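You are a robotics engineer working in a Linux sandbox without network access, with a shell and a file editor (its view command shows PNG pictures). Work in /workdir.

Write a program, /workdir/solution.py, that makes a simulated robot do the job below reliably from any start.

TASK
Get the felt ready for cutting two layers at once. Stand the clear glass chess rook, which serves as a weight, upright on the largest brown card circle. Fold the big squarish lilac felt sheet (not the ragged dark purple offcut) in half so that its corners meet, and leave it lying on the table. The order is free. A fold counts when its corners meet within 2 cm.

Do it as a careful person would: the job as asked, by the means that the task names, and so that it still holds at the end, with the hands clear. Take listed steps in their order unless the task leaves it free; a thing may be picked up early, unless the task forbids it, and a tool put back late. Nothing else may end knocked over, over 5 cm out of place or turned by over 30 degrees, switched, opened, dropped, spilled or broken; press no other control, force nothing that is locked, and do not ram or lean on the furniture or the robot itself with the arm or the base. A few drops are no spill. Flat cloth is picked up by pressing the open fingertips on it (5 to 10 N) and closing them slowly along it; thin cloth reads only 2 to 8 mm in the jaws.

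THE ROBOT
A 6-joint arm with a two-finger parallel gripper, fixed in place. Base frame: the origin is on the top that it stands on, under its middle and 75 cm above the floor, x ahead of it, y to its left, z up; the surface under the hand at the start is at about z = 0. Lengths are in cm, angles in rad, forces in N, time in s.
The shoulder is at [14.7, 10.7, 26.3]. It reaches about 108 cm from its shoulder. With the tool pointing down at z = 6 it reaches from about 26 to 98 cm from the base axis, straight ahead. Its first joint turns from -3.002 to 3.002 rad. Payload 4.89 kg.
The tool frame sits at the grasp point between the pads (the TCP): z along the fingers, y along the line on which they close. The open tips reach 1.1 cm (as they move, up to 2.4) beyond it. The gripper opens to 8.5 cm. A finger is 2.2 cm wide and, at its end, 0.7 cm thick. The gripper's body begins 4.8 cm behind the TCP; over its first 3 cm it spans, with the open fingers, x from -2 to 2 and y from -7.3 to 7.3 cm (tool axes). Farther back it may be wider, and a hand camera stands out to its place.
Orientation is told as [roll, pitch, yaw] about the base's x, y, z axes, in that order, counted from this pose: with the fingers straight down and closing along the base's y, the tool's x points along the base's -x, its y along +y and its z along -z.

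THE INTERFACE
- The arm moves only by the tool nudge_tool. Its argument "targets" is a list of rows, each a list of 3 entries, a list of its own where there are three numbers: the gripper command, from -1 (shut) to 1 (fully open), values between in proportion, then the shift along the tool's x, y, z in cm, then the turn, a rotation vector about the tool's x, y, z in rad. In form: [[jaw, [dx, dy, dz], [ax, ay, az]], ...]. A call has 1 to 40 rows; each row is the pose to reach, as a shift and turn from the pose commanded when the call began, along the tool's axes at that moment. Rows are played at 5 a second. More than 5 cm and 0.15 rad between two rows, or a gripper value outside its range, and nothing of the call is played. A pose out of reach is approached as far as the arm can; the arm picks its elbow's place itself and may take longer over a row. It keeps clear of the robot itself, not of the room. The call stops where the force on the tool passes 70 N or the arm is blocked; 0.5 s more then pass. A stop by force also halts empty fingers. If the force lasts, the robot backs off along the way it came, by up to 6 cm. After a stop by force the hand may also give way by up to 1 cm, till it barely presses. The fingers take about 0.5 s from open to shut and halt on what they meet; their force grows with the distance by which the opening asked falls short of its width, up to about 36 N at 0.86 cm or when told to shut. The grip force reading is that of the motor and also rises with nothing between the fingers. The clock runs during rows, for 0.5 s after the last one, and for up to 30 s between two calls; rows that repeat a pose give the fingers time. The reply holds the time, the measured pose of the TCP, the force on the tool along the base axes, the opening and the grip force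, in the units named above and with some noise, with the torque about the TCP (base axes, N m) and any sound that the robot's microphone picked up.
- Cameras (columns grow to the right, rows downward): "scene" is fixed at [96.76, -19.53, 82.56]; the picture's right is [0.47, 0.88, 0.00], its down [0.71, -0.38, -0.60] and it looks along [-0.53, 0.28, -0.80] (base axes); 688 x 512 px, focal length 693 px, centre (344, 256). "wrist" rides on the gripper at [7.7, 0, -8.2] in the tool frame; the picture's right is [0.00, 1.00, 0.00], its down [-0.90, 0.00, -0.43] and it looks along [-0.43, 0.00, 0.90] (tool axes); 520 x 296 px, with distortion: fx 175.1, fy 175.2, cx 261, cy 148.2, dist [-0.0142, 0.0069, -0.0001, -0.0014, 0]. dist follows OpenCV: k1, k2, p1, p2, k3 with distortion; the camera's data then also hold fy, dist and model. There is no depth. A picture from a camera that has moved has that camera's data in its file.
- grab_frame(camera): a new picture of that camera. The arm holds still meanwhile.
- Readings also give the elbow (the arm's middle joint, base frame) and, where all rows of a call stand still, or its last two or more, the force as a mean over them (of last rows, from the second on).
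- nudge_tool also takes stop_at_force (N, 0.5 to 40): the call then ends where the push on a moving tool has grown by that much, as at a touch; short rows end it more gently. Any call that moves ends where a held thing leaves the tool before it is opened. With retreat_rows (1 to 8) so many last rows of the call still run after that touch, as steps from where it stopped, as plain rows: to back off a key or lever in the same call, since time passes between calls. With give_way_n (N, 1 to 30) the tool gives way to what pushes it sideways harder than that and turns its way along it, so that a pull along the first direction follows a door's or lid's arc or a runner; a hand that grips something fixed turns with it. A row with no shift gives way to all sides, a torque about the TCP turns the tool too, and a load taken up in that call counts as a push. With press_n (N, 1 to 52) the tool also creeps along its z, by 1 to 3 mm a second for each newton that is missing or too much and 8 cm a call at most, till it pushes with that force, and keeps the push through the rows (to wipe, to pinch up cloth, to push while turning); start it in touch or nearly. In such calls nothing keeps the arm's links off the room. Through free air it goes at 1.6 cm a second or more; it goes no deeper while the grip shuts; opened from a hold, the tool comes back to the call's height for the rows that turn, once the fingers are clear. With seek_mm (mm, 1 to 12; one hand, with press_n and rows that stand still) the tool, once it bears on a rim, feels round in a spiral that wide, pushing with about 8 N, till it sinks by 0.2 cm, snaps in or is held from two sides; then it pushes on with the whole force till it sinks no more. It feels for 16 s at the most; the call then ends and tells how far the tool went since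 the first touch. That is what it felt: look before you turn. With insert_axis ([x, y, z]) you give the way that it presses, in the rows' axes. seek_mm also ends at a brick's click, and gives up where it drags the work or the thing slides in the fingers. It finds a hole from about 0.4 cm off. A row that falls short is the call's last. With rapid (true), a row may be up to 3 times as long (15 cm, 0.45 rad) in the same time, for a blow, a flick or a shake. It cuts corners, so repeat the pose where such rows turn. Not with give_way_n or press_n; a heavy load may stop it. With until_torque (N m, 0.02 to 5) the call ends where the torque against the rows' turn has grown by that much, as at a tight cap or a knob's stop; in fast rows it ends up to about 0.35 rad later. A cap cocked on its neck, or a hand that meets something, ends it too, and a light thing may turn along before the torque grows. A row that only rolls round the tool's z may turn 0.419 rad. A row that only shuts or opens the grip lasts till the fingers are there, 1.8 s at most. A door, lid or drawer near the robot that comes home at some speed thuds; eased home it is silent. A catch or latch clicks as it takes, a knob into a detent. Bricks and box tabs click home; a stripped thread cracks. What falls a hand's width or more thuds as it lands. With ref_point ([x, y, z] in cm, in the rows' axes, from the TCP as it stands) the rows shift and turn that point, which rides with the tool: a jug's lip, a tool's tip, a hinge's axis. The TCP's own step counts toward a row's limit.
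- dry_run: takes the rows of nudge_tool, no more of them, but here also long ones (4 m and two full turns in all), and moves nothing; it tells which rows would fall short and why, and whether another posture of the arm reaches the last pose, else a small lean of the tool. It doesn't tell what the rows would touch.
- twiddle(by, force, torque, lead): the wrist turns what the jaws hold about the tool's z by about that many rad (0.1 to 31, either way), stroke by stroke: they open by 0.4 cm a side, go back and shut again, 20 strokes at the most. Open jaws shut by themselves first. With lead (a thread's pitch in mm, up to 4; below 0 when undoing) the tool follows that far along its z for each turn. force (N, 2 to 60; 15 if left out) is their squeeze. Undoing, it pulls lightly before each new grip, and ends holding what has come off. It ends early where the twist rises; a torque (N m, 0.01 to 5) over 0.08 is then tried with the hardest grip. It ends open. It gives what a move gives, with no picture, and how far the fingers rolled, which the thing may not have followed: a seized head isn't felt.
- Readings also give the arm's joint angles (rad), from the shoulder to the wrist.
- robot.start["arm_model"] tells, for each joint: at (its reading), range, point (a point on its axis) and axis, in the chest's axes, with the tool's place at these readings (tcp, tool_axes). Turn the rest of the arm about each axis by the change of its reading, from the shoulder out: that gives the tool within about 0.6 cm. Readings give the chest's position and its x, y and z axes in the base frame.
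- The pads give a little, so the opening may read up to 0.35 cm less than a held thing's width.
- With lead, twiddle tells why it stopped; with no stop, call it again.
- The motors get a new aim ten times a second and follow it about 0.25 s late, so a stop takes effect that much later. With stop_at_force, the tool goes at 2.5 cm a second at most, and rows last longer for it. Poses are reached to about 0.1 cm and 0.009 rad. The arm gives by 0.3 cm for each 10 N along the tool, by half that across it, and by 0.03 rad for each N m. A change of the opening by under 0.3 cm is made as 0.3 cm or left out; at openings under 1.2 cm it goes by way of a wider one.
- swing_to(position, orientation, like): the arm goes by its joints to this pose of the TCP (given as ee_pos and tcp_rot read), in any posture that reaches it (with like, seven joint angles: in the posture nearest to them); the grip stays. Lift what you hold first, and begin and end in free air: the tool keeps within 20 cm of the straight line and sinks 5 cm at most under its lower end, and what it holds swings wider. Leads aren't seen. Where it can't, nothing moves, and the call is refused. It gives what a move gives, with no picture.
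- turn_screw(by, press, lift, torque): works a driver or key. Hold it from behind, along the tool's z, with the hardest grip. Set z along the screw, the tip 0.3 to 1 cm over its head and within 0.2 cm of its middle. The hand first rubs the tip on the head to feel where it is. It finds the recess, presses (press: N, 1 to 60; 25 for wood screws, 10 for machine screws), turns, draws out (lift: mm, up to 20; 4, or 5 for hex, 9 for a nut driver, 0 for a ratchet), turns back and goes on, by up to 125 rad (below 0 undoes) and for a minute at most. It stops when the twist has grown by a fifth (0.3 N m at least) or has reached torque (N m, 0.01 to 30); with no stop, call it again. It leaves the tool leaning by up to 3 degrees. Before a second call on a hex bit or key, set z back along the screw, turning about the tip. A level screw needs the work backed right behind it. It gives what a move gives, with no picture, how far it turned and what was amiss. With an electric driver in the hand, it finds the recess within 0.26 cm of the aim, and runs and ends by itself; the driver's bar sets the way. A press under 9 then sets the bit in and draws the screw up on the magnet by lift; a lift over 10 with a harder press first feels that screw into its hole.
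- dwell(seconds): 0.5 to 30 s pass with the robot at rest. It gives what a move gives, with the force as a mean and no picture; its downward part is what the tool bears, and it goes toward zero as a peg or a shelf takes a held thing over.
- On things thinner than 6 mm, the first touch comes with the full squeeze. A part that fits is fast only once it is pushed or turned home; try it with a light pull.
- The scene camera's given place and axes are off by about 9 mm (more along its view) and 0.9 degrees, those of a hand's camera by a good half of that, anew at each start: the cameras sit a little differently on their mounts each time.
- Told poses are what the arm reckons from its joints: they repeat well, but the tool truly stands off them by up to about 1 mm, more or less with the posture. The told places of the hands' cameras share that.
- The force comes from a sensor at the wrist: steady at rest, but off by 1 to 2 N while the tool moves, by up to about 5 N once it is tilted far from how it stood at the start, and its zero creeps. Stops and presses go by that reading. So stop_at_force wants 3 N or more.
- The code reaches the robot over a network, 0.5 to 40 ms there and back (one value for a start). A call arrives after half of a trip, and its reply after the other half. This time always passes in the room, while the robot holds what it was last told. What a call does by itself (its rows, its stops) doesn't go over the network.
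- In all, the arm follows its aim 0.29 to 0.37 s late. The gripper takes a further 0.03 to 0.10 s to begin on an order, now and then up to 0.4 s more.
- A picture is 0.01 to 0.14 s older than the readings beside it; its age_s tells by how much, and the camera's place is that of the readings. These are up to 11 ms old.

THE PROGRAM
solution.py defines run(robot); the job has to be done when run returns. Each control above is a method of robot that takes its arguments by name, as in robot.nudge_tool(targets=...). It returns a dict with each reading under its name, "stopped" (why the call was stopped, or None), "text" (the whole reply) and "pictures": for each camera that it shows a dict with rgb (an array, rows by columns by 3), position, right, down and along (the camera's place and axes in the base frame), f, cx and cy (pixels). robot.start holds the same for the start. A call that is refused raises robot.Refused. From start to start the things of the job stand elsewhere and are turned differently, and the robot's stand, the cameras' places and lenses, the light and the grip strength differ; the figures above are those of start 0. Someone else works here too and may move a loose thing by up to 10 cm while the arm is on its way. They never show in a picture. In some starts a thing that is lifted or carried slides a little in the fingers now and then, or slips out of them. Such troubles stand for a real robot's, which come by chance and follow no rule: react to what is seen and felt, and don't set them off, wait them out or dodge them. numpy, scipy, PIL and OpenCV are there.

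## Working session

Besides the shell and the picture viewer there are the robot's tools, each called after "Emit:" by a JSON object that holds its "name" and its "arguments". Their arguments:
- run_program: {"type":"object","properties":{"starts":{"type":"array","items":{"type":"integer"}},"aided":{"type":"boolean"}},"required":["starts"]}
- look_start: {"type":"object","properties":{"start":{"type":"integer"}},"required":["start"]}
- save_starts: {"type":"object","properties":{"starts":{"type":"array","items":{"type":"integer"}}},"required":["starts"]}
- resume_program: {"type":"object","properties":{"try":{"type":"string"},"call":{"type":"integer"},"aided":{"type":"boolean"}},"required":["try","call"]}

Start 0 reads:
t: 0.0
ee_pos: [51.11, -19.48, 26.87]
tcp_rot: [0.0, 0.0, 0.0]
wrist_force: [0.0, 0.0, 0.0]
moment: [0.0, 0.0, 0.0]
opening: 8.51
grip_force: 0.1
joint angles: [-0.684, 0.054, 0.0, 1.984, 2.039, 1.571, -0.684]
elbow: [8.18, -0.91, 68.68]
chest position: [-0.01, 0.0, 26.28]
chest axes: [[1.0, 0.0, 0.0], [0.0, 1.0, 0.0], [0.0, 0.0, 1.0]]
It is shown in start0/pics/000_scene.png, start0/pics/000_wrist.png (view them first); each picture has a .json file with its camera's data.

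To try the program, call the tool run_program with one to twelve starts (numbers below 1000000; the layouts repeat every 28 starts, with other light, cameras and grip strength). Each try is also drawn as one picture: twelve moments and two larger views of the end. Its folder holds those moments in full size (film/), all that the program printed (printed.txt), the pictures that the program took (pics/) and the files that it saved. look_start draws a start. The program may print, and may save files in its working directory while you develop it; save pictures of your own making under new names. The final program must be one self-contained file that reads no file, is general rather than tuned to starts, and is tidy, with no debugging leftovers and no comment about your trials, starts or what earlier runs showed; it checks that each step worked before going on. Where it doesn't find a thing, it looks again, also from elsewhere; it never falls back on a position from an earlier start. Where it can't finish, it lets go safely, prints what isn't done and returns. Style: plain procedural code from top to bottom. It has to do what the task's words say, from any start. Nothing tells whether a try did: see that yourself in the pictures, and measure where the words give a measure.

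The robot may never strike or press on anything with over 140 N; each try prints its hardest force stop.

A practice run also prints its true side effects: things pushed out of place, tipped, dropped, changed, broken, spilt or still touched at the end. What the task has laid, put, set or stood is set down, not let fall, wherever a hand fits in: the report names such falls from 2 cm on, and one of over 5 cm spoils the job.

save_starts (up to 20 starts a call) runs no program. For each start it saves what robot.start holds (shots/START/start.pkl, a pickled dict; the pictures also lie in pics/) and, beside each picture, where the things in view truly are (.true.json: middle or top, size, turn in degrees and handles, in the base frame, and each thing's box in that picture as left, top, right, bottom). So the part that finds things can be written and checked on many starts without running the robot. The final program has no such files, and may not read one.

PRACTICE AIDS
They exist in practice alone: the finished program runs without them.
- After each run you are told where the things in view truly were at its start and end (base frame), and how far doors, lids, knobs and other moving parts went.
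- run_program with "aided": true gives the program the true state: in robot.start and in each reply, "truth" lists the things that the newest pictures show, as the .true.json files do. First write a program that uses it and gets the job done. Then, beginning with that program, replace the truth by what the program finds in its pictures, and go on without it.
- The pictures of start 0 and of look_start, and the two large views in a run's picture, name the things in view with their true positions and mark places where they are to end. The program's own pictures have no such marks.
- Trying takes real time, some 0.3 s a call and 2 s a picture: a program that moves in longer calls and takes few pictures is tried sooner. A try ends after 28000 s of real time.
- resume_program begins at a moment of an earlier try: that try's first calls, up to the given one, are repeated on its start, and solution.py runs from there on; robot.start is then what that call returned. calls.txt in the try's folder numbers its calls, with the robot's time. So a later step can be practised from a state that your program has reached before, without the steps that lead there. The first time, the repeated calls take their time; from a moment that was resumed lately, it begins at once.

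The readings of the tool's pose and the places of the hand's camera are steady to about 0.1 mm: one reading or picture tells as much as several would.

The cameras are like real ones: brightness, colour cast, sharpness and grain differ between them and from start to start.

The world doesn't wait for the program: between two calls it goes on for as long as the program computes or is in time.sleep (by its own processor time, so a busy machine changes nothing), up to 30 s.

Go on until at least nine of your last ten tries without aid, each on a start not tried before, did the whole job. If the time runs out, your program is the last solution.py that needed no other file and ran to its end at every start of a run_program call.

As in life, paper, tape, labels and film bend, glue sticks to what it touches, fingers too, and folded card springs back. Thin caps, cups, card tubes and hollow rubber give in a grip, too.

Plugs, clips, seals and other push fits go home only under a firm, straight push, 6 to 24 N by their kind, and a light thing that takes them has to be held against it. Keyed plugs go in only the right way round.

```bash
cd /workdir && ls -laR . | head -50 && cat start0/pics/*.json; nproc; free -g; python3 -c "import cv2, numpy, scipy; print(cv2.__version__, numpy.__version__, scipy.__version__)"
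```

```text
.:
total 16
drwxr-xr-x  4 agent agent 4096 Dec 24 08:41 .
drwxr-xr-x 22 root  root  4096 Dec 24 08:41 ..
drwxr-xr-x  2 agent agent 4096 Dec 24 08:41 pics
drwxr-xr-x  3 agent agent 4096 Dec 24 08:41 start0

./pics:
total 8
drwxr-xr-x 2 agent agent 4096 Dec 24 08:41 .
drwxr-xr-x 4 agent agent 4096 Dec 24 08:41 ..

./start0:
total 12
drwxr-xr-x 3 agent agent 4096 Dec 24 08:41 .
drwxr-xr-x 4 agent agent 4096 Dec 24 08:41 ..
drwxr-xr-x 2 agent agent 4096 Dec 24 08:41 pics

./start0/pics:
total 780
drwxr-xr-x 2 agent agent   4096 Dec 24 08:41 .
drwxr-xr-x 3 agent agent   4096 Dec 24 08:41 ..
-rw-r--r-- 1 agent agent    194 Jan  1  1970 000_scene.json
-rw-r--r-- 1 agent agent 548365 Jan  1  1970 000_scene.png
-rw-r--r-- 1 agent agent    275 Jan  1  1970 000_wrist.json
-rw-r--r-- 1 agent agent 229643 Jan  1  1970 000_wrist.png
{"position": [96.76, -19.53, 82.56], "right": [0.473, 0.8811, 0.0], "down": [0.7064, -0.3792, -0.5976], "along": [-0.5266, 0.2827, -0.8018], "f": 692.8, "cx": 344.0, "cy": 256.0, "age_s": 0.072}{"position": [43.32, -19.38, 35.05], "right": [0.0008, 1.0, -0.0013], "down": [0.9022, -0.0002, 0.4314], "along": [0.4314, -0.0015, -0.9022], "f": 175.1, "cx": 261.0, "cy": 148.2, "fy": 175.2, "dist": [-0.0142, 0.0069, -0.0001, -0.0014, 0], "model": "radial", "age_s": 0.034}2
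               total        used        free      shared  buff/cache   available
Mem:               3           0           3           0           0           3
Swap:              0           0           0
4.12.0 2.3.5 1.16.1
```

View /workdir/start0/pics/000_scene.png

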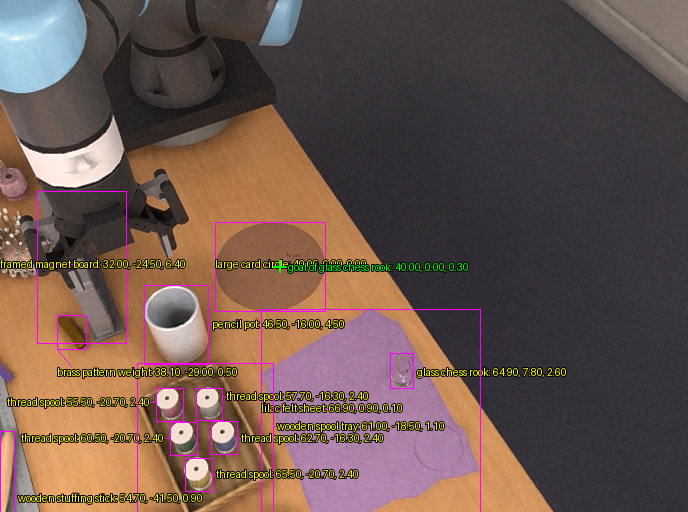

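View /workdir/start0/pics/000_wrist.png

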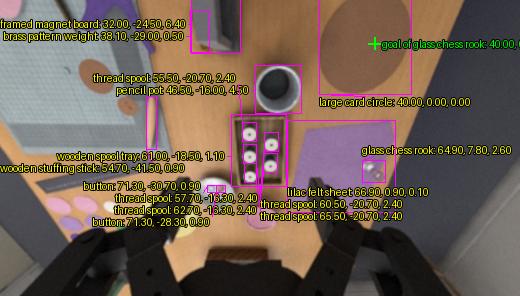

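Emit:
{"name": "save_starts", "arguments": {"starts": [0,1,2,3,4,5,6,7,8,9,10,11,12,13,14,15,16,17,18,19]}}

```text
shots/0: start.pkl, pics/000_scene.true.json, pics/000_wrist.true.json
shots/1: start.pkl, pics/000_scene.true.json, pics/000_wrist.true.json
shots/2: start.pkl, pics/000_scene.true.json, pics/000_wrist.true.json
shots/3: start.pkl, pics/000_scene.true.json, pics/000_wrist.true.json
shots/4: start.pkl, pics/000_scene.true.json, pics/000_wrist.true.json
shots/5: start.pkl, pics/000_scene.true.json, pics/000_wrist.true.json
shots/6: start.pkl, pics/000_scene.true.json, pics/000_wrist.true.json
shots/7: start.pkl, pics/000_scene.true.json, pics/000_wrist.true.json
shots/8: start.pkl, pics/000_scene.true.json, pics/000_wrist.true.json
shots/9: start.pkl, pics/000_scene.true.json, pics/000_wrist.true.json
shots/10: start.pkl, pics/000_scene.true.json, pics/000_wrist.true.json
shots/11: start.pkl, pics/000_scene.true.json, pics/000_wrist.true.json
shots/12: start.pkl, pics/000_scene.true.json, pics/000_wrist.true.json
shots/13: start.pkl, pics/000_scene.true.json, pics/000_wrist.true.json
shots/14: start.pkl, pics/000_scene.true.json, pics/000_wrist.true.json
shots/15: start.pkl, pics/000_scene.true.json, pics/000_wrist.true.json
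shots/16: start.pkl, pics/000_scene.true.json, pics/000_wrist.true.json
shots/17: start.pkl, pics/000_scene.true.json, pics/000_wrist.true.json
shots/18: start.pkl, pics/000_scene.true.json, pics/000_wrist.true.json
shots/19: start.pkl, pics/000_scene.true.json, pics/000_wrist.true.json
```

Emit:
{"name": "save_starts", "arguments": {"starts": [20,21,22,23,24,25,26,27]}}

```text
shots/20: start.pkl, pics/000_scene.true.json, pics/000_wrist.true.json
shots/21: start.pkl, pics/000_scene.true.json, pics/000_wrist.true.json
shots/22: start.pkl, pics/000_scene.true.json, pics/000_wrist.true.json
shots/23: start.pkl, pics/000_scene.true.json, pics/000_wrist.true.json
shots/24: start.pkl, pics/000_scene.true.json, pics/000_wrist.true.json
shots/25: start.pkl, pics/000_scene.true.json, pics/000_wrist.true.json
shots/26: start.pkl, pics/000_scene.true.json, pics/000_wrist.true.json
shots/27: start.pkl, pics/000_scene.true.json, pics/000_wrist.true.json
```

```bash
cd /workdir && ls shots/0/pics; cat shots/0/pics/000_scene.true.json; echo; cat shots/0/pics/000_wrist.true.json; python3 -c "
import pickle
d=pickle.load(open('shots/0/start.pkl','rb'))
for k,v in d.items():
    if k=='pictures':
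        for c,p in v.items():
            print(c,{a:(b if a!='rgb' else b.shape) for a,b in p.items()})
    else: print(k,repr(v))
"
```

```text
000_scene.json
000_scene.png
000_scene.true.json
000_wrist.json
000_wrist.png
000_wrist.true.json
{"time_s": 0.0, "things": [{"name": "glass chess rook", "centre": [64.9, 7.8, 2.6], "size": [2.9, 2.8, 4.9], "yaw": 97.0, "tilt": 0, "foot_top_z": [0.1, 5.1], "box": [390, 353, 413, 388]}, {"name": "large card circle", "centre": [40.0, 0.0, 0.0], "corners": [[34.6, 6.1, 0.0], [33.9, -5.4, 0.0], [45.4, -6.1, 0.0], [46.1, 5.4, 0.0]], "top_z": 0.0, "own_corners": [[34.3, -5.7, 0.0], [45.7, -5.7, 0.0], [45.7, 5.7, 0.0], [34.3, 5.7, 0.0]], "lies_open": 1.0, "box": [215, 222, 325, 311]}, {"name": "lilac felt sheet", "centre": [66.9, 0.9, 0.1], "corners": [[54.2, 10.0, 0.1], [55.8, -8.5, 0.1], [77.4, -10.9, 0.2], [80.1, 10.0, 0.1]], "top_z": 0.3, "own_corners": [[55.8, -8.5, 0.1], [77.4, -10.9, 0.2], [80.1, 10.0, 0.1], [53.6, 9.5, 0.1]], "lies_open": 1.0, "box": [261, 309, 480, 512]}, {"name": "craft table", "top": [41.0, -30.8, 0.0], "size": [184.0, 87.6], "yaw": 0.0}, {"name": "pencil pot", "centre": [46.5, -16.0, 4.5], "size": [6.8, 6.8, 9.0], "yaw": 0.0, "tilt": 0, "foot_top_z": [0.0, 9.0], "box": [144, 285, 208, 364]}, {"name": "thread spool", "centre": [55.5, -20.7, 2.4], "size": [2.7, 2.7, 3.7], "yaw": 0.0, "tilt": 0, "foot_top_z": [0.5, 4.2], "box": [156, 388, 183, 421]}, {"name": "thread spool", "centre": [57.7, -16.3, 2.4], "size": [2.7, 2.7, 3.7], "yaw": 0.0, "tilt": 0, "foot_top_z": [0.5, 4.2], "box": [196, 388, 222, 420]}, {"name": "thread spool", "centre": [60.5, -20.7, 2.4], "size": [2.7, 2.7, 3.7], "yaw": 0.0, "tilt": 0, "foot_top_z": [0.5, 4.2], "box": [170, 422, 197, 455]}, {"name": "thread spool", "centre": [62.7, -16.3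, 2.4], "size": [2.7, 2.7, 3.7], "yaw": 0.0, "tilt": 0, "foot_top_z": [0.5, 4.2], "box": [211, 421, 237, 454]}, {"name": "wooden spool tray", "centre": [61.0, -18.5, 1.1], "size": [17.0, 11.0, 2.2], "yaw": 2.0, "tilt": 0, "foot_top_z": [0.0, 2.2], "box": [137, 363, 273, 512]}, {"name": "thread spool", "centre": [65.5, -20.7, 2.4], "size": [2.7, 2.7, 3.7], "yaw": 0.0, "tilt": 0, "foot_top_z": [0.5, 4.2], "box": [185, 458, 212, 491]}, {"name": "framed magnet board", "centre": [32.0, -24.5, 6.4], "size": [18.4, 4.2, 12.8], "yaw": 0.0, "tilt": 0, "foot_top_z": [0.0, 12.8], "box": [37, 191, 126, 343]}, {"name": "brass pattern weight", "centre": [38.1, -29.0, 0.5], "size": [6.2, 1.4, 0.9], "yaw": 14.0, "tilt": 0, "foot_top_z": [0.0, 0.9], "box": [57, 315, 86, 349]}, {"name": "wooden stuffing stick", "centre": [54.7, -41.5, 0.9], "size": [11.9, 1.5, 1.2], "yaw": -18.0, "tilt": 0, "foot_top_z": [0.2, 1.5], "box": [0, 431, 14, 512]}, {"name": "button", "centre": [71.3, -28.3, 0.9], "size": [2.2, 2.1, 0.4], "yaw": 30.0, "tilt": 0, "foot_top_z": [0.7, 1.1]}, {"name": "button", "centre": [71.3, -30.7, 0.9], "size": [2.2, 2.1, 0.4], "yaw": 60.0, "tilt": 0, "foot_top_z": [0.7, 1.1]}]}
{"time_s": 0.0, "things": [{"name": "glass chess rook", "centre": [64.9, 7.8, 2.6], "size": [2.9, 2.8, 4.9], "yaw": 97.0, "tilt": 0, "foot_top_z": [0.1, 5.1], "box": [362, 160, 385, 182]}, {"name": "large card circle", "centre": [40.0, 0.0, 0.0], "corners": [[34.6, 6.1, 0.0], [33.9, -5.4, 0.0], [45.4, -6.1, 0.0], [46.1, 5.4, 0.0]], "top_z": 0.0, "own_corners": [[34.3, -5.7, 0.0], [45.7, -5.7, 0.0], [45.7, 5.7, 0.0], [34.3, 5.7, 0.0]], "lies_open": 1.0, "box": [319, -2, 411, 94]}, {"name": "lilac felt sheet", "centre": [66.9, 0.9, 0.1], "corners": [[54.2, 10.0, 0.1], [55.8, -8.5, 0.1], [77.4, -10.9, 0.2],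 [80.1, 10.0, 0.1]], "top_z": 0.3, "own_corners": [[55.8, -8.5, 0.1], [77.4, -10.9, 0.2], [80.1, 10.0, 0.1], [53.6, 9.5, 0.1]], "lies_open": 1.0, "box": [287, 120, 395, 212]}, {"name": "craft table", "top": [41.0, -30.8, 0.0], "size": [184.0, 87.6], "yaw": 0.0}, {"name": "pencil pot", "centre": [46.5, -16.0, 4.5], "size": [6.8, 6.8, 9.0], "yaw": 0.0, "tilt": 0, "foot_top_z": [0.0, 9.0], "box": [255, 65, 301, 113]}, {"name": "thread spool", "centre": [55.5, -20.7, 2.4], "size": [2.7, 2.7, 3.7], "yaw": 0.0, "tilt": 0, "foot_top_z": [0.5, 4.2], "box": [242, 122, 256, 141]}, {"name": "thread spool", "centre": [57.7, -16.3, 2.4], "size": [2.7, 2.7, 3.7], "yaw": 0.0, "tilt": 0, "foot_top_z": [0.5, 4.2], "box": [264, 132, 278, 151]}, {"name": "thread spool", "centre": [60.5, -20.7, 2.4], "size": [2.7, 2.7, 3.7], "yaw": 0.0, "tilt": 0, "foot_top_z": [0.5, 4.2], "box": [243, 144, 256, 163]}, {"name": "thread spool", "centre": [62.7, -16.3, 2.4], "size": [2.7, 2.7, 3.7], "yaw": 0.0, "tilt": 0, "foot_top_z": [0.5, 4.2], "box": [263, 153, 277, 172]}, {"name": "wooden spool tray", "centre": [61.0, -18.5, 1.1], "size": [17.0, 11.0, 2.2], "yaw": 2.0, "tilt": 0, "foot_top_z": [0.0, 2.2], "box": [231, 114, 286, 186]}, {"name": "thread spool", "centre": [65.5, -20.7, 2.4], "size": [2.7, 2.7, 3.7], "yaw": 0.0, "tilt": 0, "foot_top_z": [0.5, 4.2], "box": [244, 163, 256, 182]}, {"name": "framed magnet board", "centre": [32.0, -24.5, 6.4], "size": [18.4, 4.2, 12.8], "yaw": 0.0, "tilt": 0, "foot_top_z": [0.0, 12.8], "box": [191, -2, 240, 53]}, {"name": "brass pattern weight", "centre": [38.1, -29.0, 0.5], "size": [6.2, 1.4, 0.9], "yaw": 14.0, "tilt": 0, "foot_top_z": [0.0, 0.9], "box": [190, 10, 209, 52]}, {"name": "wooden stuffing stick", "centre": [54.7, -41.5, 0.9], "size": [11.9, 1.5, 1.2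], "yaw": -18.0, "tilt": 0, "foot_top_z": [0.2, 1.5], "box": [146, 96, 156, 149]}, {"name": "button", "centre": [71.3, -28.3, 0.9], "size": [2.2, 2.1, 0.4], "yaw": 30.0, "tilt": 0, "foot_top_z": [0.7, 1.1], "box": [216, 185, 225, 192]}, {"name": "button", "centre": [71.3, -30.7, 0.9], "size": [2.2, 2.1, 0.4], "yaw": 60.0, "tilt": 0, "foot_top_z": [0.7, 1.1], "box": [207, 185, 216, 192]}]}stopped None
text 't: 0.0\nee_pos: [51.11, -19.48, 26.87]\ntcp_rot: [0.0, 0.0, 0.0]\nwrist_force: [0.0, 0.0, 0.0]\nmoment: [0.0, 0.0, 0.0]\nopening: 8.51\ngrip_force: 0.1\njoint angles: [-0.684, 0.054, 0.0, 1.984, 2.039, 1.571, -0.684]\nelbow: [8.18, -0.91, 68.68]\nchest position: [-0.01, 0.0, 26.28]\nchest axes: [[1.0, 0.0, 0.0], [0.0, 1.0, 0.0], [0.0, 0.0, 1.0]]'
t 0.0
ee_pos [51.11, -19.48, 26.87]
tcp_rot [0.0, 0.0, 0.0]
wrist_force [0.0, 0.0, 0.0]
moment [0.0, 0.0, 0.0]
opening 8.51
grip_force 0.1
joint angles [-0.684, 0.054, 0.0, 1.984, 2.039, 1.571, -0.684]
elbow [8.18, -0.91, 68.68]
chest position [-0.01, 0.0, 26.28]
chest axes [[1.0, 0.0, 0.0], [0.0, 1.0, 0.0], [0.0, 0.0, 1.0]]
scene {'position': array([ 96.76, -19.53,  82.56]), 'right': array([0.473 , 0.8811, 0.    ]), 'down': array([ 0.7064, -0.3792, -0.5976]), 'along': array([-0.5266,  0.2827, -0.8018]), 'f': 692.8, 'cx': 344.0, 'cy': 256.0, 'age_s': 0.072, 'rgb': (512, 688, 3)}
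wrist {'position': array([ 43.32, -19.38,  35.05]), 'right': array([ 8.0e-04,  1.0e+00, -1.3e-03]), 'down': array([ 9.022e-01, -2.000e-04,  4.314e-01]), 'along': array([ 0.4314, -0.0015, -0.9022]), 'f': 175.1, 'cx': 261.0, 'cy': 148.2, 'fy': 175.2, 'dist': array([-0.0142,  0.0069, -0.0001, -0.0014,  0.    ]), 'model': 'radial', 'age_s': 0.034, 'rgb': (296, 520, 3)}
arm_model {'at': [-0.68365, 0.05358, 0.0, 1.98444, 2.03837, 1.57132, -0.68399], 'range': [[-2.96706, 2.96706], [-1.65806, 1.95477], [0.0, 0.0], [0.03491, 2.86234], [-1.15192, 4.76475], [-2.96706, 2.96706], [-3.05433, 3.05433]], 'point': [[6.0, 0.0, 0.0], [14.72, 10.7, 0.0], [14.72, 10.7, 0.0], [8.21, -0.89, 42.44], [35.34, -23.0, 24.79], [43.36, -13.16, 24.79], [51.11, -19.48, 14.79]], 'axis': [[0.0, 0.0, 1.0], [0.6317, 0.7752, 0.0], [0.0, 0.0, 0.0], [0.6317, 0.7752, 0.0], [-0.6317, -0.7752, 0.0], [-0.7752, 0.6317, -0.0004], [0.0, -0.0006, -1.0]], 'slides': [False, False, False, False, False, False, False], 'tcp': [51.11, -19.49, 0.59], 'tool_axes': [[-1.0, -0.0003, 0.0], [-0.0003, 1.0, -0.0006], [0.0, -0.0006, -1.0]]}
```

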